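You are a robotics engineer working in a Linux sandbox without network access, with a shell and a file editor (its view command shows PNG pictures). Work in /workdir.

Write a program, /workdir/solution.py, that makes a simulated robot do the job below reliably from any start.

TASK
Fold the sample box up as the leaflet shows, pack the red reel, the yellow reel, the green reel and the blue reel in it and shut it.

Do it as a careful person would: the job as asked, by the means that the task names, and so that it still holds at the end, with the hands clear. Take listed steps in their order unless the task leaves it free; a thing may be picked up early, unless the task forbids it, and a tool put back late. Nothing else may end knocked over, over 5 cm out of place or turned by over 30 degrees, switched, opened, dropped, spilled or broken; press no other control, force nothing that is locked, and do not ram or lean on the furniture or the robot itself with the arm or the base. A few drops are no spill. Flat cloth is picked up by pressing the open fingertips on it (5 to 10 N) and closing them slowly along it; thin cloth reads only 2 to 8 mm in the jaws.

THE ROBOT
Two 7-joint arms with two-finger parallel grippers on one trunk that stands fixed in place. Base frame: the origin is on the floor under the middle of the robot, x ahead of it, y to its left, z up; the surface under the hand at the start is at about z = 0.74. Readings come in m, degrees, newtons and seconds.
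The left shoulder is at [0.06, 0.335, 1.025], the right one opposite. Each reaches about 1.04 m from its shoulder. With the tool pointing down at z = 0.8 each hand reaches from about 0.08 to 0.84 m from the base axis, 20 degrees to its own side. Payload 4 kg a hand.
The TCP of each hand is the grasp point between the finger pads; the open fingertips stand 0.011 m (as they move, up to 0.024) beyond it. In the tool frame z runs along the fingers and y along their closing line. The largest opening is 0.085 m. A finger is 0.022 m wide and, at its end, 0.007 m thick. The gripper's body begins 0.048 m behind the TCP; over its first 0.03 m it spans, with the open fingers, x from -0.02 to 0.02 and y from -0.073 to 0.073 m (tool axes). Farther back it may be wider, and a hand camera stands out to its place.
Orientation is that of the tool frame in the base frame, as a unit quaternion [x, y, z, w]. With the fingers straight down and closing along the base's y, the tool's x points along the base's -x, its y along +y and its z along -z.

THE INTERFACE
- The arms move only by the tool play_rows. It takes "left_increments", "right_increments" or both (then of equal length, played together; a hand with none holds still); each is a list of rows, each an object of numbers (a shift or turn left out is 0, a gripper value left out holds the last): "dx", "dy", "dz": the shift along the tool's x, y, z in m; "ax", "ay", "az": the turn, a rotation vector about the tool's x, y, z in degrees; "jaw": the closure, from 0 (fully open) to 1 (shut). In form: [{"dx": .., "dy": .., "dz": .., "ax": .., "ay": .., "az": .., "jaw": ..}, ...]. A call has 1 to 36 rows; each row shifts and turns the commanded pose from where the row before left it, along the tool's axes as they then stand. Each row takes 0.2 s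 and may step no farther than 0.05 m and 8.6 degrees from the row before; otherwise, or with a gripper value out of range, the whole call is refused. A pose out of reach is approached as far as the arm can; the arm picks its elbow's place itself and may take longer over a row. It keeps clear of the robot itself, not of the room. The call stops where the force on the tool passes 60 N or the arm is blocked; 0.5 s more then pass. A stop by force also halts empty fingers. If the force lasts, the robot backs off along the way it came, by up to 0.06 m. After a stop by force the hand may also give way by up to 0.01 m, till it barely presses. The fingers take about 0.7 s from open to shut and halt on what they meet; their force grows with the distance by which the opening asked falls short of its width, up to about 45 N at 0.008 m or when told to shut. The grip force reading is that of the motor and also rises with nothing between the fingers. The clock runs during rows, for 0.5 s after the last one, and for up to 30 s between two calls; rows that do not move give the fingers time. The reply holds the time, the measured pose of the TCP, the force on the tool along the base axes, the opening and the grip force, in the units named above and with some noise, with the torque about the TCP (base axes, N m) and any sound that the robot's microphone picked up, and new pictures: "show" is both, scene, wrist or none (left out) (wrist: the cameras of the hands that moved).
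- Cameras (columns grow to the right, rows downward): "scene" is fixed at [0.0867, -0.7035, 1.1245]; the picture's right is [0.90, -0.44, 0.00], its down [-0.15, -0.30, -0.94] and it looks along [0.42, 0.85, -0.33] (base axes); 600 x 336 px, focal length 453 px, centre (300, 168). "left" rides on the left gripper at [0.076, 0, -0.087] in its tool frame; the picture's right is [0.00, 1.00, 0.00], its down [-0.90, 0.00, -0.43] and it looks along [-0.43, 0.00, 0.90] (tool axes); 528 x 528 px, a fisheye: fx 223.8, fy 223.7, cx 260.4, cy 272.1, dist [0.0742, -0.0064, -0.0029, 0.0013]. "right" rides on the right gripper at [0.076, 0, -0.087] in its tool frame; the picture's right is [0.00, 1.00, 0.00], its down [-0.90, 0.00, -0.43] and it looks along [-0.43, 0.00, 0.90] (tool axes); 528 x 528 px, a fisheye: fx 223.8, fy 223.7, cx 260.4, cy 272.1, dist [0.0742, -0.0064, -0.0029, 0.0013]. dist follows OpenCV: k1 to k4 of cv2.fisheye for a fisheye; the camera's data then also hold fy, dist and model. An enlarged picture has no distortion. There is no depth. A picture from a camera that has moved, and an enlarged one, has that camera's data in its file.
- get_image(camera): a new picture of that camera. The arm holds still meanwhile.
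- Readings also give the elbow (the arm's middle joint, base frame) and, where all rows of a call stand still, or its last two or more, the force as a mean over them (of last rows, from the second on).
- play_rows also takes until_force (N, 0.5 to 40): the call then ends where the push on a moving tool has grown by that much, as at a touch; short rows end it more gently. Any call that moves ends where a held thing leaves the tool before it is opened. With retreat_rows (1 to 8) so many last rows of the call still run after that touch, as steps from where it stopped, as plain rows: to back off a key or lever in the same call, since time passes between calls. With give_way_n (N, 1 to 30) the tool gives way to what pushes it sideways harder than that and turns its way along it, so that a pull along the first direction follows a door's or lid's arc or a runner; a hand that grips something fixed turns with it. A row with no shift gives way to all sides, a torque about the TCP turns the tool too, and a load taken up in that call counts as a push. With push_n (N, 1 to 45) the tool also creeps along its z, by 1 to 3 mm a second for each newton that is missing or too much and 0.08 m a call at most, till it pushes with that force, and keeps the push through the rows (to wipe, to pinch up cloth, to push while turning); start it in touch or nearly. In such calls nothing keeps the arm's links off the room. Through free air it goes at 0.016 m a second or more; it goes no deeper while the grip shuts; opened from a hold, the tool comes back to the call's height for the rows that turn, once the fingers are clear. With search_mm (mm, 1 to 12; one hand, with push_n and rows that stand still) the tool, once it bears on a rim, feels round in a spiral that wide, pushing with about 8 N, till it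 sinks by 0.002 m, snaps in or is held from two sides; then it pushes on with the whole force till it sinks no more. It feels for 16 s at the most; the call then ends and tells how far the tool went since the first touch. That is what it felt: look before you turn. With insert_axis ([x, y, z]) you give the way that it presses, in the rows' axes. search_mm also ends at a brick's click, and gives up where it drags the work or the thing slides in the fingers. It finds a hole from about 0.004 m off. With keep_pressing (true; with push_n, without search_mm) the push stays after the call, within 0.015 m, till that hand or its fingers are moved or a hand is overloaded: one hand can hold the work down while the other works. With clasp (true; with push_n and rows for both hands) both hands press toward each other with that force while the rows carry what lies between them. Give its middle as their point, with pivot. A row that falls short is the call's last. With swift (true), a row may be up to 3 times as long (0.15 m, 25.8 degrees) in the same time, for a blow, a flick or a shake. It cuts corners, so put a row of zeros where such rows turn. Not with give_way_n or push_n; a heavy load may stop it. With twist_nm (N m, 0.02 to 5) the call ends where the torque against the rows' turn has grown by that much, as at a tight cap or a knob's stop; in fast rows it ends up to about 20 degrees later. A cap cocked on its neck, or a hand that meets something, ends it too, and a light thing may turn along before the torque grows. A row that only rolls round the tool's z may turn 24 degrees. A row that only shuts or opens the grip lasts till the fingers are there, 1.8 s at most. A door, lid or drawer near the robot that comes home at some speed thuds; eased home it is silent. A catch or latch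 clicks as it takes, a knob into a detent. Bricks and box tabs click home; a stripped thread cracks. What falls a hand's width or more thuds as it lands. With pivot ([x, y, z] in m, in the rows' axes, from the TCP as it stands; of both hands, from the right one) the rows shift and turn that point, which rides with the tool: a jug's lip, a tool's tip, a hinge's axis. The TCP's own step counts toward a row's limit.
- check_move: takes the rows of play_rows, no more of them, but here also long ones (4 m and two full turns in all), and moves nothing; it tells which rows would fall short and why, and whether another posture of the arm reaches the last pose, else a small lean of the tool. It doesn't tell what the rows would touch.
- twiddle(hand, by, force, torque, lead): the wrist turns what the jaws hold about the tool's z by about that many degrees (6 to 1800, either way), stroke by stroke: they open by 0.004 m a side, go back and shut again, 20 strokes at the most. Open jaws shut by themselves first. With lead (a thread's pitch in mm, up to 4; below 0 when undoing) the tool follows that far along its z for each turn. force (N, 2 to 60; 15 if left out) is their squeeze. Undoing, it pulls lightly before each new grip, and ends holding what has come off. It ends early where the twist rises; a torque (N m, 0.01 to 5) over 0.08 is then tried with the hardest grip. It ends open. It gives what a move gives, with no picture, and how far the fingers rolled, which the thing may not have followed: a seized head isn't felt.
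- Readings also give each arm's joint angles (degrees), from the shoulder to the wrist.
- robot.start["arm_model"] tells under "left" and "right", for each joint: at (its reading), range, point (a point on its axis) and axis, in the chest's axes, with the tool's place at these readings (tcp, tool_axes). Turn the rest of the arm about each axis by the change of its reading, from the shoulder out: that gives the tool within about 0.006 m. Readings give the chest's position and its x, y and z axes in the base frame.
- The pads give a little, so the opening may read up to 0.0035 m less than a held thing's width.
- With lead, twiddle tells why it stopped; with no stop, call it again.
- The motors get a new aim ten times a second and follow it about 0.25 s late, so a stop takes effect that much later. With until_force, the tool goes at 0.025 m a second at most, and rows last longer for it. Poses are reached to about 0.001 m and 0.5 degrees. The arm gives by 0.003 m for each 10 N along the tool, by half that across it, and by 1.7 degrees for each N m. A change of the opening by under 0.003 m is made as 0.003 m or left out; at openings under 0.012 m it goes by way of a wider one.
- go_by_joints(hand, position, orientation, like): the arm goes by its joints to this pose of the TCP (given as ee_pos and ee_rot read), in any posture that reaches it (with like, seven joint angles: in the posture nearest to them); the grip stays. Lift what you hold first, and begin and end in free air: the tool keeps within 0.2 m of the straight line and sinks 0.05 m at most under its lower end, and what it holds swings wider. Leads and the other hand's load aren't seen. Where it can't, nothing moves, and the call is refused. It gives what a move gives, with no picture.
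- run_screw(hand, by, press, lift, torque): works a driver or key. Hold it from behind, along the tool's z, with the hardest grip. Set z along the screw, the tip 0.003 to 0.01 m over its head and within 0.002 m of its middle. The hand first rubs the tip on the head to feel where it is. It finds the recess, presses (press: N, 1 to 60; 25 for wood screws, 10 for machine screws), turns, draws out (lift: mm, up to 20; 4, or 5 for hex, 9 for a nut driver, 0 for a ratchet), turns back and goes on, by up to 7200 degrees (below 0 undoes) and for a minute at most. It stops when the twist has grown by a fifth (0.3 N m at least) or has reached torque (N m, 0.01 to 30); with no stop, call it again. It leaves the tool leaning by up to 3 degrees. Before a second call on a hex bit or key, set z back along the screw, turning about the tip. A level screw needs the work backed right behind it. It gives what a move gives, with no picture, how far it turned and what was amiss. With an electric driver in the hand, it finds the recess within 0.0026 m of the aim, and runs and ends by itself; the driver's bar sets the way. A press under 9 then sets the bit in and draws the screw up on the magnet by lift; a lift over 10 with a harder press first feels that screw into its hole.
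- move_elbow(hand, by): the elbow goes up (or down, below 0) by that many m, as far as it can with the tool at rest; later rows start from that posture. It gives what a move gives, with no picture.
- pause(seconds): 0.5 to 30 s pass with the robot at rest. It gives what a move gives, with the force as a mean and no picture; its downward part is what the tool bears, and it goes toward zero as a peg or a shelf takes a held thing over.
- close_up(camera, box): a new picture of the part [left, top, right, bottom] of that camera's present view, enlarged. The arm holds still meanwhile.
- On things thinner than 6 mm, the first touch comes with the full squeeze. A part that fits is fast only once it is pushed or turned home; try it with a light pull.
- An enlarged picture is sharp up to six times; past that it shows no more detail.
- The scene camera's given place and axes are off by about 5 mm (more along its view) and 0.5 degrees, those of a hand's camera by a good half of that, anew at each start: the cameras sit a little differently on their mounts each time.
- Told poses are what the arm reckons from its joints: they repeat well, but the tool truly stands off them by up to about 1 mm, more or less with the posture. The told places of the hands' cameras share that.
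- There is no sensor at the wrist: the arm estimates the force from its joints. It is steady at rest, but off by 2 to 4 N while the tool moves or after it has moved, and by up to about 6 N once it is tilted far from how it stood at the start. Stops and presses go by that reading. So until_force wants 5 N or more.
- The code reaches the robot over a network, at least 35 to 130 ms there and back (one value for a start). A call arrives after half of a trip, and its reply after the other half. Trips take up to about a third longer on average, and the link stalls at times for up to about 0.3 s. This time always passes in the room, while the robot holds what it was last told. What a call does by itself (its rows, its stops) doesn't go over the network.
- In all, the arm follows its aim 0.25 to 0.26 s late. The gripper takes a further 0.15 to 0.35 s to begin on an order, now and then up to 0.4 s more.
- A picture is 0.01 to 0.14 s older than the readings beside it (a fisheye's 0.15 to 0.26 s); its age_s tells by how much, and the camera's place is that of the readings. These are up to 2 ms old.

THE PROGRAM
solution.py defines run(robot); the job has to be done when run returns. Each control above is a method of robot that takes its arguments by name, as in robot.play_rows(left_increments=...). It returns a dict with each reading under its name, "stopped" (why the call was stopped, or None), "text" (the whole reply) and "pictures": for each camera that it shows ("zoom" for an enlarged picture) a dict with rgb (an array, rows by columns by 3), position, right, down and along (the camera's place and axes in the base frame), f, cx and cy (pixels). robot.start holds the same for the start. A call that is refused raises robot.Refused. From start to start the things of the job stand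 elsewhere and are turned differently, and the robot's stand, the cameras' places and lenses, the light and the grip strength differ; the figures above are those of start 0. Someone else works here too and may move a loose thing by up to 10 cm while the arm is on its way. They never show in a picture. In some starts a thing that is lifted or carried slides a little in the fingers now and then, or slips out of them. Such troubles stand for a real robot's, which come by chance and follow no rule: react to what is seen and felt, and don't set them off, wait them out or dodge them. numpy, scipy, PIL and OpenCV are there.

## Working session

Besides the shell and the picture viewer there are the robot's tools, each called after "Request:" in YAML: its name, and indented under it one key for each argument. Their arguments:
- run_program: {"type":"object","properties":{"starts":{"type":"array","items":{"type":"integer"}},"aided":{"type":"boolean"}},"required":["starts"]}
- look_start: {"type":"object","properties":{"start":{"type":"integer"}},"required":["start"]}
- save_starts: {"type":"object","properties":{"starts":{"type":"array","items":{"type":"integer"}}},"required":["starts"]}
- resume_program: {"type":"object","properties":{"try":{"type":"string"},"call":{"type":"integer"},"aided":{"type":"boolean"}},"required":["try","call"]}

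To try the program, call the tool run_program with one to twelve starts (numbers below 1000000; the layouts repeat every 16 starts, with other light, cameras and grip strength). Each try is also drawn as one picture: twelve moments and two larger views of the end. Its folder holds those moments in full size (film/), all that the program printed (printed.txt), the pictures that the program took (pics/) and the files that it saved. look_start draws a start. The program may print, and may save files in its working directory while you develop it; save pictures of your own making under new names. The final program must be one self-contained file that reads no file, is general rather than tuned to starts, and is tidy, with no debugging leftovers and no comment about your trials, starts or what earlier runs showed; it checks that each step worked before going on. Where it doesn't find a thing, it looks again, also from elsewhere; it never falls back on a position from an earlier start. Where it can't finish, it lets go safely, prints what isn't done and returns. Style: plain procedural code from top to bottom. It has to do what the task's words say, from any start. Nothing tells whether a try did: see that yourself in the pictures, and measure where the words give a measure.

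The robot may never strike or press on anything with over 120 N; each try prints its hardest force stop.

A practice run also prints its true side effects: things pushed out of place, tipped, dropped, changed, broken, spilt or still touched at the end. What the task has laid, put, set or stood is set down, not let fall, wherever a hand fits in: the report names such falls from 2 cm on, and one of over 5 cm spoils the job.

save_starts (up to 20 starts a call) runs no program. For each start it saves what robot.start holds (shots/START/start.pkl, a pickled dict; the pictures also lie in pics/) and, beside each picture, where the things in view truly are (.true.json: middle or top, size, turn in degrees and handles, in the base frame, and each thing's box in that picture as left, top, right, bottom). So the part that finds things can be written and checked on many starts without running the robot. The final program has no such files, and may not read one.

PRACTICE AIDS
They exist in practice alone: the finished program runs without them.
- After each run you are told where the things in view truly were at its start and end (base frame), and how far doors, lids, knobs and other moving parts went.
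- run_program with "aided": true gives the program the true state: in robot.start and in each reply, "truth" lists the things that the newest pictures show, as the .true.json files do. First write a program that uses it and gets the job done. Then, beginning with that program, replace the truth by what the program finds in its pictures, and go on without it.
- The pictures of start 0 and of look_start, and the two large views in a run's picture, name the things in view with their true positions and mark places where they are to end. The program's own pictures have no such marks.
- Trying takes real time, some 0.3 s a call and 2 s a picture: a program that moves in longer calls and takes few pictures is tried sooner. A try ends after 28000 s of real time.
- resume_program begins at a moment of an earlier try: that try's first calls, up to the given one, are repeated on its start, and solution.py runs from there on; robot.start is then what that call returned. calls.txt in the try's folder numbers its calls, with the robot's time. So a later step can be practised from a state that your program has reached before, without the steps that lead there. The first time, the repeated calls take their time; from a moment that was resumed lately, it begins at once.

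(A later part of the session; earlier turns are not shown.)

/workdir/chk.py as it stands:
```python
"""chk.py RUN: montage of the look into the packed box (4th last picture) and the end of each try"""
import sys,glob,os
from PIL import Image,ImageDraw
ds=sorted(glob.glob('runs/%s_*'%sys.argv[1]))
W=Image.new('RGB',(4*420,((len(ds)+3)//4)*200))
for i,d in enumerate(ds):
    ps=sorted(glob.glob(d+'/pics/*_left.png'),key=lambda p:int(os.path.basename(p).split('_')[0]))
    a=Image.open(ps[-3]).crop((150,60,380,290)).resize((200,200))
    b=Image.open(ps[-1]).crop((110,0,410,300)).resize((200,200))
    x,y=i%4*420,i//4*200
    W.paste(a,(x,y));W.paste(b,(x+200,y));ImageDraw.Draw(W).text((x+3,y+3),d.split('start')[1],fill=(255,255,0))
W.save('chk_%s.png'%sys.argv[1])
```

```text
truly, at the start (base frame, m): sample box middle [0.358, 0.0, 0.741], turned -4.0 degrees; red reel middle [0.584, 0.208, 0.751], turned 168.0 degrees; sample box inside top [0.358, 0.002, 0.743], turned -4.0 degrees; yellow reel middle [0.64, 0.115, 0.751], turned 159.0 degrees; green reel middle [0.606, -0.054, 0.751], turned -44.0 degrees; blue reel middle [0.558, -0.195, 0.751], turned -69.0 degrees; sample box right front ear middle [0.46, -0.125, 0.741], turned to -0.0 degrees (shut 90.0, open 0.0); sample box front wall middle [0.35, -0.115, 0.741], turned to -0.0 degrees (shut 90.0, open 0.0); sample box wall top middle [0.348, -0.143, 0.741], turned to -0.0 degrees (shut 90.0, open 0.0); sample box inner wall middle [0.346, -0.17, 0.741], turned to 0.0 degrees (shut 90.0, open 0.0); sample box right side middle [0.468, -0.008, 0.741], turned to 0.0 degrees (shut 90.0, open 0.0); sample box right back ear middle [0.476, 0.107, 0.741], turned to 0.0 degrees (shut 90.0, open 0.0); sample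 box back wall middle [0.366, 0.116, 0.741], turned to -0.0 degrees (shut 90.0, open 0.0); sample box right lid wing middle [0.474, 0.222, 0.741], turned to 0.0 degrees (shut 90.0, open 0.0); sample box lid middle [0.374, 0.226, 0.741], turned to 0.0 degrees (shut 90.0, open 0.0); alcohol bottle middle [0.325, -0.345, 0.783], turned -90.0 degrees
truly, at the end (base frame, m): sample box middle [0.359, 0.003, 0.741], turned -5.0 degrees; sample box inside top [0.359, 0.004, 0.743], turned -5.0 degrees; sample box left lid wing middle [0.279, 0.013, 0.769], turned to 93.0 degrees (shut 90.0, open 0.0); sample box lid middle [0.36, 0.01, 0.788], turned to 93.6 degrees (shut 90.0, open 0.0); sample box left side middle [0.273, 0.01, 0.766], turned to 89.8 degrees (shut 90.0, open 0.0); sample box back wall middle [0.366, 0.095, 0.766], turned to 87.5 degrees (shut 90.0, open 0.0); sample box wall top middle [0.352, -0.086, 0.789], turned to 90.9 degrees (shut 90.0, open 0.0); alcohol bottle middle [0.325, -0.345, 0.783], turned -90.0 degrees; sample box front wall middle [0.352, -0.089, 0.766], turned to 89.4 degrees (shut 90.0, open 0.0); sample box inner wall middle [0.352, -0.082, 0.766], turned to 88.3 degrees (shut 90.0, open 0.0); sample box lid flap middle [0.353, -0.077, 0.767], turned to 86.1 degrees (shut 90.0, open 0.0); sample box right side middle [0.445, -0.004, 0.766], turned to 91.2 degrees (shut 90.0, open 0.0); needle case middle [0.325, -0.415, 0.775], turned -90.0 degrees; grease pot middle [0.26, -0.379, 0.763], turned -90.0 degrees; teal caddy middle [0.495, -0.415, 0.753], turned -90.0 degrees; oil dropper middle [0.325, -0.48, 0.779], turned -90.0 degrees
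truly, parts that move: sample box right front ear turns from 90 (shut) to 0 (open) degrees: -0 at the start, -68.7 to 146.7 on the way, 89.6 at the end; sample box front wall turns from 90 (shut) to 0 (open) degrees: -0 at the start, -0.1 to 90.6 on the way, 89.4 at the end; sample box wall top turns from 90 (shut) to 0 (open) degrees: -0 at the start, -0 to 98.6 on the way, 90.9 at the end; sample box inner wall turns from 90 (shut) to 0 (open) degrees: 0 at the start, 0 to 109.6 on the way, 88.3 at the end; sample box right side turns from 90 (shut) to 0 (open) degrees: 0 at the start, 0 to 157.7 on the way, 91.2 at the end; sample box right back ear turns from 90 (shut) to 0 (open) degrees: 0 at the start, -68.7 to 145.9 on the way, 89.5 at the end; sample box back wall turns from 90 (shut) to 0 (open) degrees: -0 at the start, -0.2 to 90.5 on the way, 87.5 at the end; sample box right lid wing turns from 90 (shut) to 0 (open) degrees: 0 at the start, 0 to 161.4 on the way, 95.7 at the end
The box is folded, packed and shut.

start 40067: the program ran to its end; ended at 894 s after 392 calls; force stops 0; side effects: none; picture: runs/075_start40067/film.png
truly, at the start (base frame, m): sample box middle [0.434, 0.025, 0.741], turned 11.0 degrees; red reel middle [0.67, 0.212, 0.751], turned 172.0 degrees; sample box inside top [0.434, 0.026, 0.743], turned 11.0 degrees; yellow reel middle [0.678, 0.049, 0.751], turned -103.0 degrees; green reel middle [0.711, -0.079, 0.751], turned 58.0 degrees; blue reel middle [0.728, -0.227, 0.751], turned 155.0 degrees; sample box inner wall middle [0.466, -0.143, 0.741], turned to 0.0 degrees (shut 90.0, open 0.0); sample box wall top middle [0.461, -0.116, 0.741], turned to -0.0 degrees (shut 90.0, open 0.0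); sample box front wall middle [0.456, -0.089, 0.741], turned to -0.0 degrees (shut 90.0, open 0.0); sample box right front ear middle [0.565, -0.07, 0.741], turned to -0.0 degrees (shut 90.0, open 0.0); alcohol bottle middle [0.425, -0.345, 0.783], turned -90.0 degrees; sample box left front ear middle [0.348, -0.111, 0.741], turned to -0.0 degrees (shut 90.0, open 0.0); sample box right lid wing middle [0.49, 0.269, 0.741], turned to 0.0 degrees (shut 90.0, open 0.0); sample box right back ear middle [0.521, 0.158, 0.741], turned to 0.0 degrees (shut 90.0, open 0.0); sample box lid middle [0.392, 0.247, 0.741], turned to 0.0 degrees (shut 90.0, open 0.0); sample box right side middle [0.543, 0.045, 0.741], turned to 0.0 degrees (shut 90.0, open 0.0)
truly, at the end (base frame, m): sample box middle [0.438, -0.016, 0.741], turned 10.0 degrees; sample box inside top [0.437, -0.014, 0.743], turned 10.0 degrees; sample box left lid wing middle [0.357, -0.025, 0.769], turned to 92.4 degrees (shut 90.0, open 0.0); sample box lid middle [0.437, -0.009, 0.788], turned to 93.6 degrees (shut 90.0, open 0.0); sample box left side middle [0.353, -0.031, 0.766], turned to 90.0 degrees (shut 90.0, open 0.0); sample box back wall middle [0.422, 0.076, 0.766], turned to 87.5 degrees (shut 90.0, open 0.0); sample box wall top middle [0.453, -0.103, 0.79], turned to 89.3 degrees (shut 90.0, open 0.0); sample box front wall middle [0.453, -0.106, 0.766], turned to 89.4 degrees (shut 90.0, open 0.0); alcohol bottle middle [0.425, -0.345, 0.783], turned -90.0 degrees; sample box inner wall middle [0.452, -0.099, 0.766], turned to 89.9 degrees (shut 90.0, open 0.0); sample box lid flap middle [0.451, -0.095, 0.767], turned to 86.1 degrees (shut 90.0, open 0.0); sample box right lid wing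 middle [0.516, 0.002, 0.769], turned to 96.2 degrees (shut 90.0, open 0.0); sample box right side middle [0.523, -0.001, 0.766], turned to 90.2 degrees (shut 90.0, open 0.0); needle case middle [0.425, -0.415, 0.775], turned -90.0 degrees; teal caddy middle [0.595, -0.415, 0.753], turned -90.0 degrees; grease pot middle [0.36, -0.379, 0.763], turned -90.0 degrees
truly, parts that move: sample box inner wall turns from 90 (shut) to 0 (open) degrees: 0 at the start, 0 to 109 on the way, 89.9 at the end; sample box wall top turns from 90 (shut) to 0 (open) degrees: -0 at the start, -0 to 98.3 on the way, 89.3 at the end; sample box front wall turns from 90 (shut) to 0 (open) degrees: -0 at the start, -0.1 to 90.6 on the way, 89.4 at the end; sample box right front ear turns from 90 (shut) to 0 (open) degrees: -0 at the start, -70.3 to 145.2 on the way, 89.6 at the end; sample box left front ear turns from 90 (shut) to 0 (open) degrees: -0 at the start, -46.9 to 148.2 on the way, 89.6 at the end; sample box right lid wing turns from 90 (shut) to 0 (open) degrees: 0 at the start, 0 to 161.2 on the way, 96.2 at the end; sample box right back ear turns from 90 (shut) to 0 (open) degrees: 0 at the start, -70.2 to 144.7 on the way, 89.4 at the end; sample box lid turns from 90 (shut) to 0 (open) degrees: 0 at the start, -1 to 93.6 on the way, 93.6 at the end
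The box is folded, packed and shut.

start 40084: the program ran to its end; ended at 902 s after 389 calls; force stops 0; side effects: none; picture: runs/075_start40084/film.png
truly, at the start (base frame, m): sample box middle [0.389, -0.105, 0.741], turned 13.0 degrees; red reel middle [0.565, 0.143, 0.751], turned -115.0 degrees; sample box inside top [0.389, -0.104, 0.743], turned 13.0 degrees; yellow reel middle [0.671, 0.136, 0.751], turned 32.0 degrees; green reel middle [0.614, 0.029, 0.751], turned -52.0 degrees; blue reel middle [0.622, -0.132, 0.751], turned -41.0 degrees; sample box right lid wing middle [0.437, 0.141, 0.741], turned to 0.0 degrees (shut 90.0, open 0.0); sample box front wall middle [0.415, -0.218, 0.741], turned to -0.0 degrees (shut 90.0, open 0.0); sample box wall top middle [0.421, -0.245, 0.741], turned to -0.0 degrees (shut 90.0, open 0.0); sample box right front ear middle [0.523, -0.196, 0.741], turned to -0.0 degrees (shut 90.0, open 0.0); sample box inner wall middle [0.427, -0.271, 0.741], turned to 0.0 degrees (shut 90.0, open 0.0); sample box right side middle [0.497, -0.081, 0.741], turned to 0.0 degrees (shut 90.0, open 0.0); sample box lid flap middle [0.316, 0.219, 0.741], turned to 0.0 degrees (shut 90.0, open 0.0); sample box left front ear middle [0.307, -0.244, 0.741], turned to -0.0 degrees (shut 90.0, open 0.0); sample box left side middle [0.281, -0.13, 0.741], turned to 0.0 degrees (shut 90.0, open 0.0); sample box lid middle [0.339, 0.115, 0.741], turned to 0.0 degrees (shut 90.0, open 0.0)
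truly, at the end (base frame, m): sample box middle [0.385, -0.108, 0.741], turned 12.0 degrees; sample box inside top [0.385, -0.106, 0.743], turned 12.0 degrees; sample box left lid wing middle [0.305, -0.12, 0.768], turned to 91.9 degrees (shut 90.0, open 0.0); sample box lid middle [0.384, -0.101, 0.787], turned to 94.1 degrees (shut 90.0, open 0.0); sample box left side middle [0.3, -0.125, 0.766], turned to 89.6 degrees (shut 90.0, open 0.0); sample box back wall middle [0.366, -0.017, 0.766], turned to 87.5 degrees (shut 90.0, open 0.0); sample box wall top middle [0.403, -0.194, 0.789], turned to 90.9 degrees (shut 90.0, open 0.0); alcohol bottle middle [0.375, -0.395, 0.783], turned -90.0 degrees; sample box front wall middle [0.404, -0.198, 0.766], turned to 89.4 degrees (shut 90.0, open 0.0); sample box inner wall middle [0.402, -0.191, 0.766], turned to 88.3 degrees (shut 90.0, open 0.0); sample box lid flap middle [0.402, -0.186, 0.765], turned to 85.6 degrees (shut 90.0, open 0.0); sample box right lid wing middle [0.463, -0.087, 0.768], turned to 95.7 degrees (shut 90.0, open 0.0); sample box right side middle [0.47, -0.09, 0.766], turned to 89.8 degrees (shut 90.0, open 0.0); needle case middle [0.375, -0.465, 0.775], turned -90.0 degrees; teal caddy middle [0.545, -0.465, 0.753], turned -90.0 degrees; grease pot middle [0.31, -0.429, 0.763], turned -90.0 degrees
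truly, parts that move: sample box right lid wing turns from 90 (shut) to 0 (open) degrees: 0 at the start, 0 to 160.3 on the way, 95.7 at the end; sample box front wall turns from 90 (shut) to 0 (open) degrees: -0 at the start, -0 to 90.5 on the way, 89.4 at the end; sample box wall top turns from 90 (shut) to 0 (open) degrees: -0 at the start, -0 to 98.2 on the way, 90.9 at the end; sample box right front ear turns from 90 (shut) to 0 (open) degrees: -0 at the start, -55.9 to 145.3 on the way, 89.6 at the end; sample box inner wall turns from 90 (shut) to 0 (open) degrees: 0 at the start, 0 to 108.9 on the way, 88.3 at the end; sample box right side turns from 90 (shut) to 0 (open) degrees: 0 at the start, 0 to 154 on the way, 89.8 at the end; sample box lid flap turns from 90 (shut) to 0 (open) degrees: 0 at the start, 0 to 126.6 on the way, 85.6 at the end; sample box left front ear turns from 90 (shut) to 0 (open) degrees: -0 at the start, -41 to 145.9 on the way, 89.6 at the end
The box is folded, packed and shut.

start 40101: the program ran to its end; ended at 874 s after 380 calls; force stops 0; side effects: none; picture: runs/075_start40101/film.png
truly, at the start (base frame, m): sample box middle [0.366, -0.037, 0.741], turned 16.0 degrees; red reel middle [0.567, 0.166, 0.751], turned 114.0 degrees; sample box inside top [0.366, -0.035, 0.743], turned 16.0 degrees; yellow reel middle [0.554, 0.064, 0.751], turned -102.0 degrees; green reel middle [0.567, -0.015, 0.751], turned 8.0 degrees; blue reel middle [0.587, -0.146, 0.751], turned -19.0 degrees; sample box right lid wing middle [0.4, 0.211, 0.741], turned to 0.0 degrees (shut 90.0, open 0.0); sample box right back ear middle [0.441, 0.104, 0.741], turned to 0.0 degrees (shut 90.0, open 0.0);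 sample box lid middle [0.304, 0.18, 0.741], turned to 0.0 degrees (shut 90.0, open 0.0); sample box wall top middle [0.406, -0.175, 0.741], turned to -0.0 degrees (shut 90.0, open 0.0); sample box front wall middle [0.398, -0.148, 0.741], turned to -0.0 degrees (shut 90.0, open 0.0); sample box inner wall middle [0.413, -0.201, 0.741], turned to 0.0 degrees (shut 90.0, open 0.0); sample box right front ear middle [0.505, -0.12, 0.741], turned to -0.0 degrees (shut 90.0, open 0.0); sample box lid flap middle [0.275, 0.282, 0.741], turned to 0.0 degrees (shut 90.0, open 0.0); sample box back wall middle [0.334, 0.074, 0.741], turned to -0.0 degrees (shut 90.0, open 0.0); sample box right side middle [0.473, -0.007, 0.741], turned to 0.0 degrees (shut 90.0, open 0.0)
truly, at the end (base frame, m): sample box middle [0.389, -0.113, 0.741], turned 15.0 degrees; sample box inside top [0.389, -0.111, 0.743], turned 15.0 degrees; sample box left lid wing middle [0.31, -0.13, 0.769], turned to 93.4 degrees (shut 90.0, open 0.0); sample box lid middle [0.387, -0.106, 0.788], turned to 93.6 degrees (shut 90.0, open 0.0); sample box left side middle [0.306, -0.136, 0.766], turned to 89.9 degrees (shut 90.0, open 0.0); sample box back wall middle [0.365, -0.024, 0.766], turned to 87.5 degrees (shut 90.0, open 0.0); sample box wall top middle [0.412, -0.198, 0.789], turned to 90.7 degrees (shut 90.0, open 0.0); teal caddy middle [0.495, -0.415, 0.753], turned -90.0 degrees; sample box front wall middle [0.413, -0.202, 0.766], turned to 89.4 degrees (shut 90.0, open 0.0); sample box lid flap middle [0.41, -0.19, 0.767], turned to 86.1 degrees (shut 90.0, open 0.0); sample box inner wall middle [0.411, -0.195, 0.766], turned to 88.4 degrees (shut 90.0, open 0.0); sample box right lid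 wing middle [0.465, -0.088, 0.769], turned to 96.0 degrees (shut 90.0, open 0.0); sample box right side middle [0.472, -0.09, 0.766], turned to 90.6 degrees (shut 90.0, open 0.0); alcohol bottle middle [0.325, -0.345, 0.783], turned -90.0 degrees; needle case middle [0.325, -0.415, 0.775], turned -90.0 degrees; oil dropper middle [0.325, -0.48, 0.779], turned -90.0 degrees
truly, parts that move: sample box right lid wing turns from 90 (shut) to 0 (open) degrees: 0 at the start, 0 to 160.7 on the way, 96 at the end; sample box right back ear turns from 90 (shut) to 0 (open) degrees: 0 at the start, -62.8 to 145.7 on the way, 89.4 at the end; sample box lid turns from 90 (shut) to 0 (open) degrees: 0 at the start, -1.2 to 93.6 on the way, 93.6 at the end; sample box wall top turns from 90 (shut) to 0 (open) degrees: -0 at the start, -0 to 98.5 on the way, 90.7 at the end; sample box front wall turns from 90 (shut) to 0 (open) degrees: -0 at the start, -0.1 to 90.6 on the way, 89.4 at the end; sample box inner wall turns from 90 (shut) to 0 (open) degrees: 0 at the start, 0 to 108.9 on the way, 88.4 at the end; sample box right front ear turns from 90 (shut) to 0 (open) degrees: -0 at the start, -62.8 to 146.3 on the way, 89.6 at the end; sample box lid flap turns from 90 (shut) to 0 (open) degrees: 0 at the start, 0 to 129.1 on the way, 86.1 at the end
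The box is folded, packed and shut.

start 40118: the program ran to its end; ended at 893 s after 385 calls; force stops 0; side effects: none; picture: runs/075_start40118/film.png
truly, at the start (base frame, m): sample box middle [0.378, -0.068, 0.741], turned -11.0 degrees; red reel middle [0.603, 0.073, 0.751], turned 157.0 degrees; sample box inside top [0.379, -0.066, 0.743], turned -11.0 degrees; yellow reel middle [0.61, 0.199, 0.751], turned 110.0 degrees; green reel middle [0.59, -0.034, 0.751], turned 73.0 degrees; blue reel middle [0.578, -0.173, 0.751], turned -165.0 degrees; sample box right lid wing middle [0.522, 0.138, 0.741], turned to 0.0 degrees (shut 90.0, open 0.0); teal caddy middle [0.495, -0.415, 0.753], turned -90.0 degrees; sample box right front ear middle [0.464, -0.204, 0.741], turned to -0.0 degrees (shut 90.0, open 0.0); sample box lid middle [0.422, 0.154, 0.741], turned to 0.0 degrees (shut 90.0, open 0.0); sample box lid flap middle [0.443, 0.258, 0.741], turned to 0.0 degrees (shut 90.0, open 0.0); sample box right back ear middle [0.509, 0.024, 0.741], turned to 0.0 degrees (shut 90.0, open 0.0); sample box back wall middle [0.401, 0.046, 0.741], turned to -0.0 degrees (shut 90.0, open 0.0); alcohol bottle middle [0.325, -0.345, 0.783], turned -90.0 degrees; sample box left lid wing middle [0.324, 0.177, 0.741], turned to 0.0 degrees (shut 90.0, open 0.0); sample box right side middle [0.487, -0.089, 0.741], turned to 0.0 degrees (shut 90.0, open 0.0)
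truly, at the end (base frame, m): sample box middle [0.377, -0.066, 0.741], turned -12.0 degrees; sample box inside top [0.378, -0.064, 0.743], turned -12.0 degrees; sample box left lid wing middle [0.299, -0.045, 0.77], turned to 93.2 degrees (shut 90.0, open 0.0); sample box lid middle [0.379, -0.059, 0.789], turned to 93.1 degrees (shut 90.0, open 0.0); alcohol bottle middle [0.325, -0.345, 0.783], turned -90.0 degrees; sample box left side middle [0.293, -0.048, 0.766], turned to 89.6 degrees (shut 90.0, open 0.0); sample box back wall middle [0.396, 0.025, 0.766], turned to 87.4 degrees (shut 90.0, open 0.0); needle case middle [0.325, -0.415, 0.775], turned -90.0 degrees; sample box wall top middle [0.359, -0.152, 0.789], turned to 91.2 degrees (shut 90.0, open 0.0); sample box front wall middle [0.359, -0.156, 0.766], turned to 89.4 degrees (shut 90.0, open 0.0); sample box lid flap middle [0.361, -0.144, 0.768], turned to 86.6 degrees (shut 90.0, open 0.0); sample box inner wall middle [0.36, -0.149, 0.766], turned to 88.0 degrees (shut 90.0, open 0.0); grease pot middle [0.26, -0.379, 0.763], turned -90.0 degrees; sample box right lid wing middle [0.456, -0.078, 0.77], turned to 96.2 degrees (shut 90.0, open 0.0); sample box right side middle [0.462, -0.083, 0.766], turned to 90.6 degrees (shut 90.0, open 0.0); oil dropper middle [0.325, -0.48, 0.779], turned -90.0 degrees
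truly, parts that move: sample box right lid wing turns from 90 (shut) to 0 (open) degrees: 0 at the start, 0 to 161.2 on the way, 96.2 at the end; sample box right front ear turns from 90 (shut) to 0 (open) degrees: -0 at the start, -61.3 to 146.6 on the way, 89.6 at the end; sample box lid turns from 90 (shut) to 0 (open) degrees: 0 at the start, -1.2 to 93.1 on the way, 93.1 at the end; sample box lid flap turns from 90 (shut) to 0 (open) degrees: 0 at the start, 0 to 126.5 on the way, 86.6 at the end; sample box right back ear turns from 90 (shut) to 0 (open) degrees: 0 at the start, -61.3 to 145 on the way, 89.4 at the end; sample box back wall turns from 90 (shut) to 0 (open) degrees: -0 at the start, -0.2 to 90.5 on the way, 87.4 at the end; sample box left lid wing turns from 90 (shut) to 0 (open) degrees: 0 at the start, -0.1 to 156.3 on the way, 93.2 at the end; sample box right side turns from 90 (shut) to 0 (open) degrees: 0 at the start, 0 to 155.5 on the way, 90.6 at the end
The box is folded, packed and shut.

start 40135: the program ran to its end; ended at 921 s after 388 calls; force stops 0; side effects: none; picture: runs/075_start40135/film.png
truly, at the start (base frame, m): sample box middle [0.371, 0.014, 0.741], turned -8.0 degrees; red reel middle [0.618, 0.178, 0.751], turned 93.0 degrees; sample box inside top [0.372, 0.015, 0.743], turned -8.0 degrees; yellow reel middle [0.621, 0.096, 0.751], turned -72.0 degrees; green reel middle [0.604, -0.005, 0.751], turned 173.0 degrees; blue reel middle [0.553, -0.167, 0.751], turned -87.0 degrees; sample box right lid wing middle [0.503, 0.227, 0.741], turned to 0.0 degrees (shut 90.0, open 0.0); sample box lid middle [0.402, 0.238, 0.741], turned to 0.0 degrees (shut 90.0, open 0.0); sample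 box lid flap middle [0.417, 0.343, 0.741], turned to 0.0 degrees (shut 90.0, open 0.0); sample box right front ear middle [0.465, -0.118, 0.741], turned to -0.0 degrees (shut 90.0, open 0.0); sample box wall top middle [0.352, -0.128, 0.741], turned to -0.0 degrees (shut 90.0, open 0.0); sample box inner wall middle [0.348, -0.155, 0.741], turned to 0.0 degrees (shut 90.0, open 0.0); sample box front wall middle [0.355, -0.101, 0.741], turned to -0.0 degrees (shut 90.0, open 0.0); sample box right back ear middle [0.497, 0.113, 0.741], turned to 0.0 degrees (shut 90.0, open 0.0); sample box back wall middle [0.387, 0.128, 0.741], turned to -0.0 degrees (shut 90.0, open 0.0); sample box left lid wing middle [0.303, 0.255, 0.741], turned to 0.0 degrees (shut 90.0, open 0.0)
truly, at the end (base frame, m): sample box middle [0.369, -0.003, 0.741], turned -9.0 degrees; sample box inside top [0.369, -0.001, 0.743], turned -9.0 degrees; sample box left lid wing middle [0.289, 0.013, 0.77], turned to 93.9 degrees (shut 90.0, open 0.0); sample box lid middle [0.37, 0.004, 0.789], turned to 93.1 degrees (shut 90.0, open 0.0); sample box left side middle [0.283, 0.01, 0.766], turned to 89.6 degrees (shut 90.0, open 0.0); sample box back wall middle [0.383, 0.089, 0.766], turned to 87.4 degrees (shut 90.0, open 0.0); alcohol bottle middle [0.325, -0.345, 0.783], turned -90.0 degrees; sample box wall top middle [0.355, -0.09, 0.789], turned to 90.7 degrees (shut 90.0, open 0.0); sample box front wall middle [0.355, -0.094, 0.766], turned to 89.4 degrees (shut 90.0, open 0.0); sample box lid flap middle [0.357, -0.082, 0.768], turned to 86.5 degrees (shut 90.0, open 0.0); sample box inner wall middle [0.356, -0.087, 0.766], turned to 88.5 degrees (shut 90.0, open 0.0); sample box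 right lid wing middle [0.449, -0.011, 0.77], turned to 95.8 degrees (shut 90.0, open 0.0); sample box right side middle [0.454, -0.016, 0.766], turned to 90.7 degrees (shut 90.0, open 0.0); needle case middle [0.325, -0.415, 0.775], turned -90.0 degrees; grease pot middle [0.26, -0.379, 0.763], turned -90.0 degrees; teal caddy middle [0.495, -0.415, 0.753], turned -90.0 degrees
truly, parts that move: sample box right lid wing turns from 90 (shut) to 0 (open) degrees: 0 at the start, 0 to 160.4 on the way, 95.8 at the end; sample box lid turns from 90 (shut) to 0 (open) degrees: 0 at the start, -1.2 to 93.1 on the way, 93.1 at the end; sample box lid flap turns from 90 (shut) to 0 (open) degrees: 0 at the start, 0 to 125.1 on the way, 86.5 at the end; sample box right front ear turns from 90 (shut) to 0 (open) degrees: -0 at the start, -64.8 to 146.6 on the way, 89.6 at the end; sample box wall top turns from 90 (shut) to 0 (open) degrees: -0 at the start, -0 to 98.5 on the way, 90.7 at the end; sample box inner wall turns from 90 (shut) to 0 (open) degrees: 0 at the start, 0 to 108.1 on the way, 88.5 at the end; sample box front wall turns from 90 (shut) to 0 (open) degrees: -0 at the start, -0.1 to 90.6 on the way, 89.4 at the end; sample box right back ear turns from 90 (shut) to 0 (open) degrees: 0 at the start, -64.7 to 145.8 on the way, 89.5 at the end
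The box is folded, packed and shut.
```

```bash
cd /workdir && python chk.py 075; grep -l "left the tool\|thud" runs/075_*/* 2>/dev/null | head; ls runs/075_start220
```

```text
runs/075_start220/solution.py
runs/075_start221/solution.py
runs/075_start222/solution.py
runs/075_start223/solution.py
runs/075_start40016/solution.py
runs/075_start40033/solution.py
runs/075_start40050/solution.py
runs/075_start40067/solution.py
runs/075_start40084/solution.py
runs/075_start40101/solution.py
calls.txt
film
film.png
pics
printed.txt
solution.py
```

View /workdir/chk_075.png

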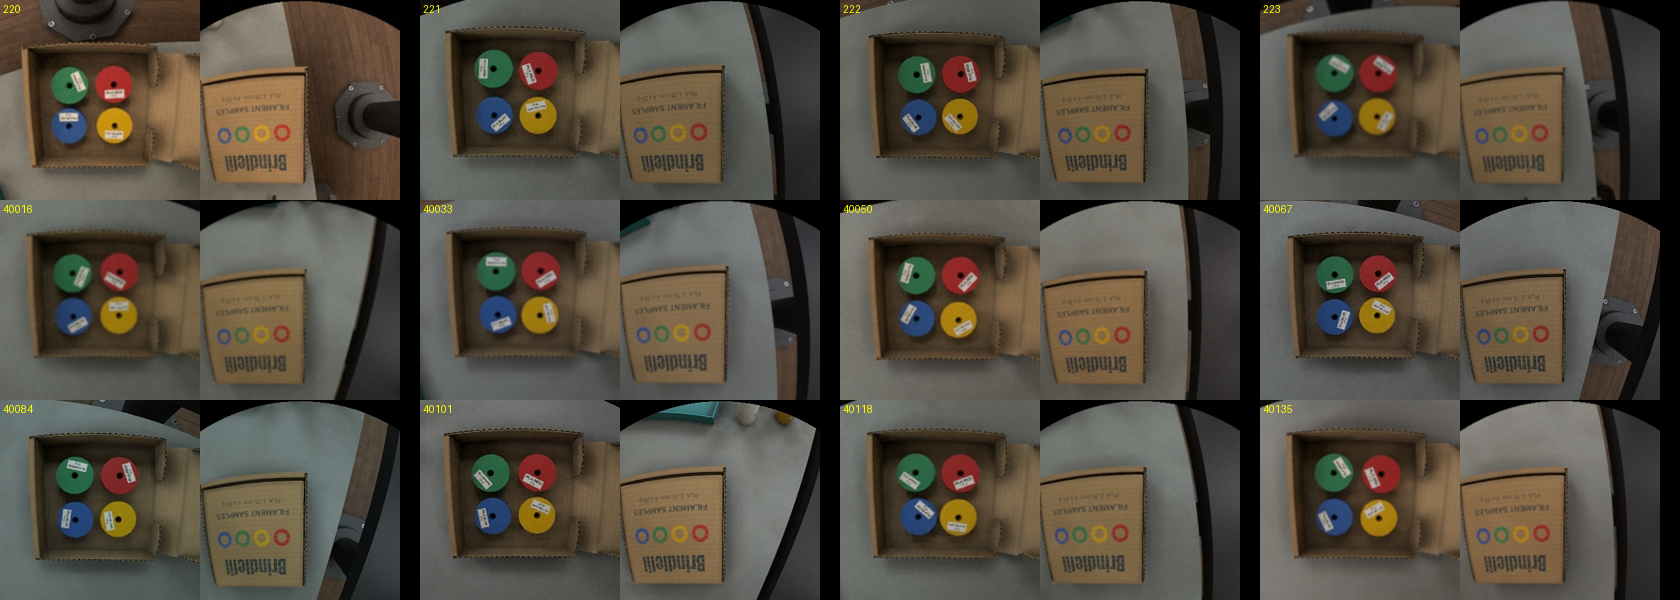

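View /workdir/runs/075_start220/film.png

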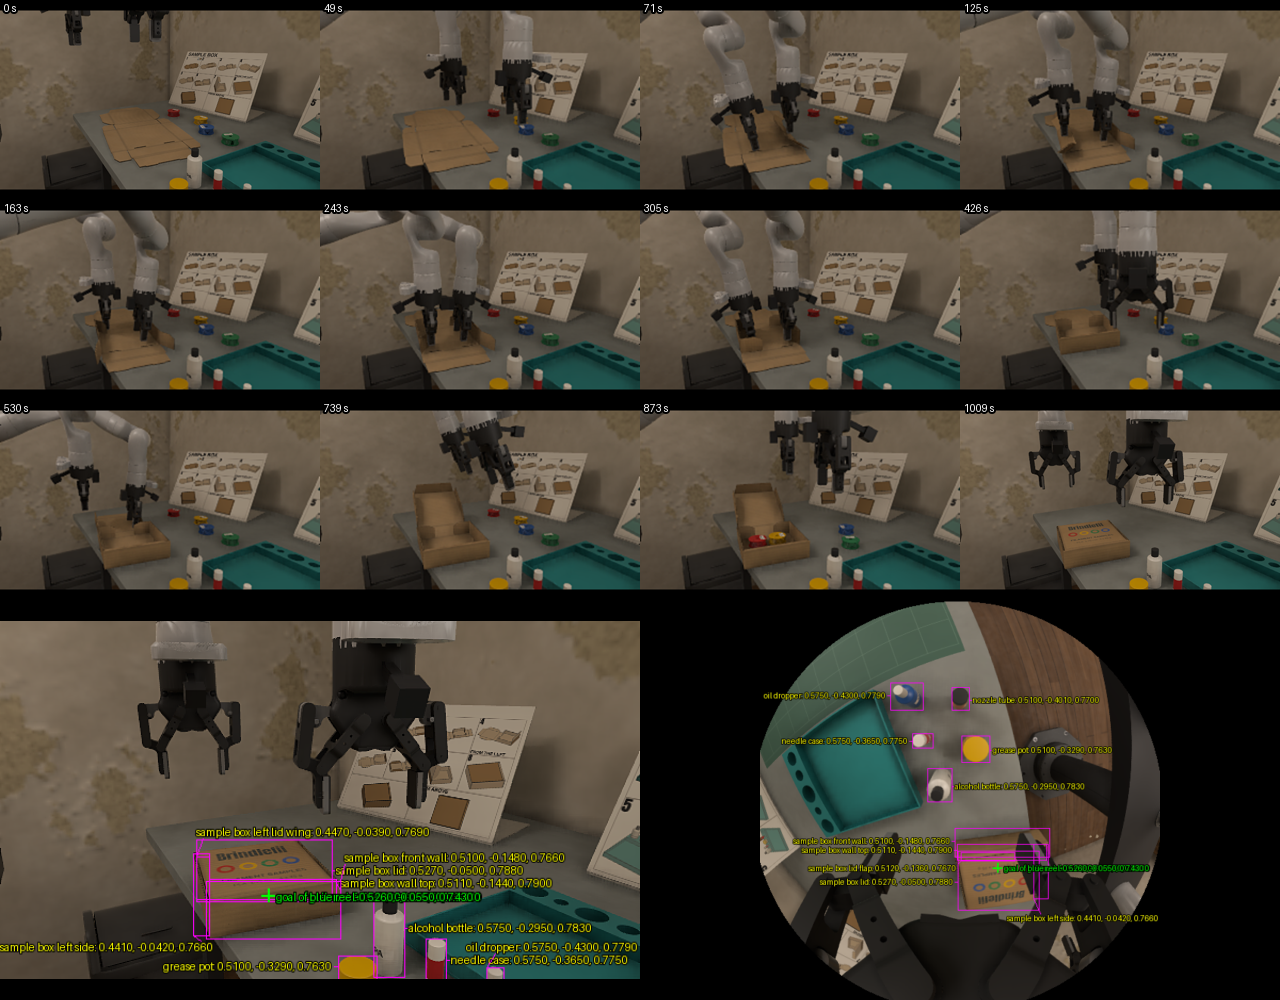

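Request:
run_program:
  starts: [550008,550025,550042,550059,603212,671229,702238,745247,801236,866003,930010,987660]
  aided: false

```text
start 550008: the program ran to its end; ended at 900 s after 382 calls; force stops 0; side effects: none; picture: runs/076_start550008/film.png
truly, at the start (base frame, m): sample box middle [0.376, -0.035, 0.741], turned 5.0 degrees; red reel middle [0.639, 0.201, 0.751], turned 100.0 degrees; sample box inside top [0.376, -0.033, 0.743], turned 5.0 degrees; yellow reel middle [0.58, -0.24, 0.751], turned -127.0 degrees; green reel middle [0.609, -0.018, 0.751], turned -164.0 degrees; blue reel middle [0.589, -0.099, 0.751], turned 11.0 degrees; sample box right back ear middle [0.476, 0.09, 0.741], turned to 0.0 degrees (shut 90.0, open 0.0); sample box right lid wing middle [0.457, 0.203, 0.741], turned to 0.0 degrees (shut 90.0, open 0.0); alcohol bottle middle [0.375, -0.395, 0.783], turned -90.0 degrees; sample box back wall middle [0.366, 0.081, 0.741], turned to -0.0 degrees (shut 90.0, open 0.0); sample box lid middle [0.357, 0.191, 0.741], turned to 0.0 degrees (shut 90.0, open 0.0); sample box right side middle [0.487, -0.025, 0.741], turned to 0.0 degrees (shut 90.0, open 0.0); sample box inner wall middle [0.391, -0.204, 0.741], turned to 0.0 degrees (shut 90.0, open 0.0); sample box wall top middle [0.389, -0.177, 0.741], turned to -0.0 degrees (shut 90.0, open 0.0); sample box right front ear middle [0.497, -0.142, 0.741], turned to -0.0 degrees (shut 90.0, open 0.0); needle case middle [0.375, -0.465, 0.775], turned -90.0 degrees
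truly, at the end (base frame, m): sample box middle [0.375, -0.032, 0.741], turned 4.0 degrees; sample box inside top [0.375, -0.03, 0.743], turned 4.0 degrees; sample box left lid wing middle [0.295, -0.034, 0.771], turned to 94.6 degrees (shut 90.0, open 0.0); sample box lid middle [0.375, -0.025, 0.789], turned to 92.8 degrees (shut 90.0, open 0.0); sample box left side middle [0.29, -0.039, 0.766], turned to 91.2 degrees (shut 90.0, open 0.0); sample box back wall middle [0.368, 0.06, 0.766], turned to 87.4 degrees (shut 90.0, open 0.0); sample box wall top middle [0.382, -0.12, 0.789], turned to 91.3 degrees (shut 90.0, open 0.0); sample box front wall middle [0.383, -0.124, 0.766], turned to 89.4 degrees (shut 90.0, open 0.0); alcohol bottle middle [0.375, -0.395, 0.783], turned -90.0 degrees; sample box lid flap middle [0.382, -0.112, 0.769], turned to 86.8 degrees (shut 90.0, open 0.0); sample box inner wall middle [0.382, -0.117, 0.766], turned to 87.8 degrees (shut 90.0, open 0.0); sample box right lid wing middle [0.455, -0.022, 0.771], turned to 96.0 degrees (shut 90.0, open 0.0); sample box right side middle [0.461, -0.025, 0.766], turned to 90.8 degrees (shut 90.0, open 0.0); needle case middle [0.375, -0.465, 0.775], turned -90.0 degrees; grease pot middle [0.31, -0.429, 0.763], turned -90.0 degrees; teal caddy middle [0.545, -0.465, 0.753], turned -90.0 degrees
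truly, parts that move: sample box right back ear turns from 90 (shut) to 0 (open) degrees: 0 at the start, -70 to 146.9 on the way, 89.5 at the end; sample box right lid wing turns from 90 (shut) to 0 (open) degrees: 0 at the start, 0 to 160.9 on the way, 96 at the end; sample box back wall turns from 90 (shut) to 0 (open) degrees: -0 at the start, -0.2 to 90.5 on the way, 87.4 at the end; sample box lid turns from 90 (shut) to 0 (open) degrees: 0 at the start, -1.2 to 92.8 on the way, 92.8 at the end; sample box right side turns from 90 (shut) to 0 (open) degrees: 0 at the start, 0 to 158.2 on the way, 90.8 at the end; sample box inner wall turns from 90 (shut) to 0 (open) degrees: 0 at the start, 0 to 109.4 on the way, 87.8 at the end; sample box wall top turns from 90 (shut) to 0 (open) degrees: -0 at the start, -0 to 98.7 on the way, 91.3 at the end; sample box right front ear turns from 90 (shut) to 0 (open) degrees: -0 at the start, -70.1 to 146 on the way, 89.6 at the end
The box is folded, packed and shut.

start 550025: the program ran to its end; ended at 989 s after 417 calls; force stops 0; side effects: none; picture: runs/076_start550025/film.png
truly, at the start (base frame, m): sample box middle [0.435, -0.053, 0.741], turned 30.0 degrees; red reel middle [0.658, 0.193, 0.751], turned -110.0 degrees; sample box inside top [0.434, -0.052, 0.743], turned 30.0 degrees; yellow reel middle [0.7, 0.027, 0.751], turned -130.0 degrees; green reel middle [0.722, -0.059, 0.751], turned -78.0 degrees; blue reel middle [0.715, -0.171, 0.751], turned -72.0 degrees; sample box inner wall middle [0.521, -0.2, 0.741], turned to -0.0 degrees (shut 90.0, open 0.0); sample box wall top middle [0.508, -0.177, 0.741], turned to -0.0 degrees (shut 90.0, open 0.0); sample box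 front wall middle [0.494, -0.153, 0.741], turned to -0.0 degrees (shut 90.0, open 0.0); alcohol bottle middle [0.425, -0.345, 0.783], turned -90.0 degrees; sample box left front ear middle [0.399, -0.21, 0.741], turned to -0.0 degrees (shut 90.0, open 0.0); sample box right front ear middle [0.59, -0.099, 0.741], turned to -0.0 degrees (shut 90.0, open 0.0); sample box left side middle [0.34, -0.109, 0.741], turned to 0.0 degrees (shut 90.0, open 0.0); needle case middle [0.425, -0.415, 0.775], turned -90.0 degrees; sample box right lid wing middle [0.406, 0.196, 0.741], turned to 0.0 degrees (shut 90.0, open 0.0); sample box right side middle [0.531, 0.003, 0.741], turned to 0.0 degrees (shut 90.0, open 0.0)
truly, at the end (base frame, m): sample box middle [0.468, -0.115, 0.741], turned 30.0 degrees; sample box inside top [0.467, -0.113, 0.743], turned 30.0 degrees; sample box left lid wing middle [0.396, -0.152, 0.771], turned to 92.9 degrees (shut 90.0, open 0.0); sample box lid middle [0.464, -0.109, 0.789], turned to 92.7 degrees (shut 90.0, open 0.0); sample box left side middle [0.394, -0.158, 0.766], turned to 91.1 degrees (shut 90.0, open 0.0); sample box back wall middle [0.421, -0.035, 0.766], turned to 87.4 degrees (shut 90.0, open 0.0); sample box wall top middle [0.512, -0.191, 0.79], turned to 90.3 degrees (shut 90.0, open 0.0); sample box front wall middle [0.514, -0.194, 0.766], turned to 89.4 degrees (shut 90.0, open 0.0); sample box lid flap middle [0.508, -0.184, 0.77], turned to 86.9 degrees (shut 90.0, open 0.0); sample box inner wall middle [0.511, -0.188, 0.766], turned to 88.9 degrees (shut 90.0, open 0.0); teal caddy middle [0.595, -0.415, 0.753], turned -90.0 degrees; sample box right lid wing middle [0.535, -0.071, 0.771], turned to 95.5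 degrees (shut 90.0, open 0.0); sample box right side middle [0.542, -0.071, 0.766], turned to 90.5 degrees (shut 90.0, open 0.0); alcohol bottle middle [0.425, -0.345, 0.783], turned -90.0 degrees; needle case middle [0.425, -0.415, 0.775], turned -90.0 degrees; grease pot middle [0.36, -0.379, 0.763], turned -90.0 degrees
truly, parts that move: sample box inner wall turns from 90 (shut) to 0 (open) degrees: -0 at the start, -0 to 109 on the way, 88.9 at the end; sample box wall top turns from 90 (shut) to 0 (open) degrees: -0 at the start, -0 to 98.8 on the way, 90.3 at the end; sample box front wall turns from 90 (shut) to 0 (open) degrees: -0 at the start, -0 to 90.5 on the way, 89.4 at the end; sample box left front ear turns from 90 (shut) to 0 (open) degrees: -0 at the start, -56.3 to 147.2 on the way, 89.6 at the end; sample box right front ear turns from 90 (shut) to 0 (open) degrees: -0 at the start, -64.8 to 146 on the way, 89.6 at the end; sample box left side turns from 90 (shut) to 0 (open) degrees: 0 at the start, 0 to 154 on the way, 91.1 at the end; sample box right lid wing turns from 90 (shut) to 0 (open) degrees: 0 at the start, 0 to 160 on the way, 95.5 at the end; sample box right side turns from 90 (shut) to 0 (open) degrees: 0 at the start, 0 to 156.7 on the way, 90.5 at the end
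setback: the red reel is not where it was
The box is folded, packed and shut.

start 550042: the program ran to its end; ended at 889 s after 385 calls; force stops 0; side effects: none; picture: runs/076_start550042/film.png
truly, at the start (base frame, m): sample box middle [0.441, -0.039, 0.741], turned 14.0 degrees; red reel middle [0.616, 0.246, 0.751], turned 41.0 degrees; sample box inside top [0.441, -0.037, 0.743], turned 14.0 degrees; yellow reel middle [0.657, 0.158, 0.751], turned 168.0 degrees; green reel middle [0.684, -0.002, 0.751], turned 111.0 degrees; blue reel middle [0.665, -0.091, 0.751], turned 53.0 degrees; sample box front wall middle [0.468, -0.151, 0.741], turned to -0.0 degrees (shut 90.0, open 0.0); sample box wall top middle [0.475, -0.178, 0.741], turned to -0.0 degrees (shut 90.0, open 0.0); sample box inner wall middle [0.481, -0.204, 0.741], turned to 0.0 degrees (shut 90.0, open 0.0); sample box left front ear middle [0.361, -0.179, 0.741], turned to -0.0 degrees (shut 90.0, open 0.0); sample box right lid wing middle [0.485, 0.208, 0.741], turned to 0.0 degrees (shut 90.0, open 0.0); alcohol bottle middle [0.375, -0.295, 0.783], turned -90.0 degrees; sample box lid flap middle [0.363, 0.284, 0.741], turned to 0.0 degrees (shut 90.0, open 0.0); sample box left side middle [0.333, -0.065, 0.741], turned to 0.0 degrees (shut 90.0, open 0.0); sample box right front ear middle [0.576, -0.127, 0.741], turned to -0.0 degrees (shut 90.0, open 0.0); sample box lid middle [0.388, 0.181, 0.741], turned to 0.0 degrees (shut 90.0, open 0.0)
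truly, at the end (base frame, m): sample box middle [0.44, -0.039, 0.741], turned 13.0 degrees; sample box inside top [0.44, -0.038, 0.743], turned 13.0 degrees; sample box left lid wing middle [0.36, -0.054, 0.77], turned to 92.2 degrees (shut 90.0, open 0.0); sample box lid middle [0.439, -0.032, 0.789], turned to 93.0 degrees (shut 90.0, open 0.0); sample box left side middle [0.356, -0.059, 0.766], turned to 89.8 degrees (shut 90.0, open 0.0); sample box back wall middle [0.419, 0.051, 0.766], turned to 87.4 degrees (shut 90.0, open 0.0); sample box wall top middle [0.461, -0.125, 0.79], turned to 90.0 degrees (shut 90.0, open 0.0); teal caddy middle [0.545, -0.365, 0.753], turned -90.0 degrees; sample box front wall middle [0.461, -0.129, 0.766], turned to 89.4 degrees (shut 90.0, open 0.0); sample box inner wall middle [0.46, -0.122, 0.766], turned to 89.2 degrees (shut 90.0, open 0.0); sample box lid flap middle [0.459, -0.117, 0.768], turned to 86.6 degrees (shut 90.0, open 0.0); sample box right lid wing middle [0.518, -0.017, 0.77], turned to 95.9 degrees (shut 90.0, open 0.0); alcohol bottle middle [0.375, -0.295, 0.783], turned -90.0 degrees; sample box right side middle [0.525, -0.02, 0.766], turned to 90.4 degrees (shut 90.0, open 0.0); needle case middle [0.375, -0.365, 0.775], turned -90.0 degrees; oil dropper middle [0.375, -0.43, 0.779], turned -90.0 degrees
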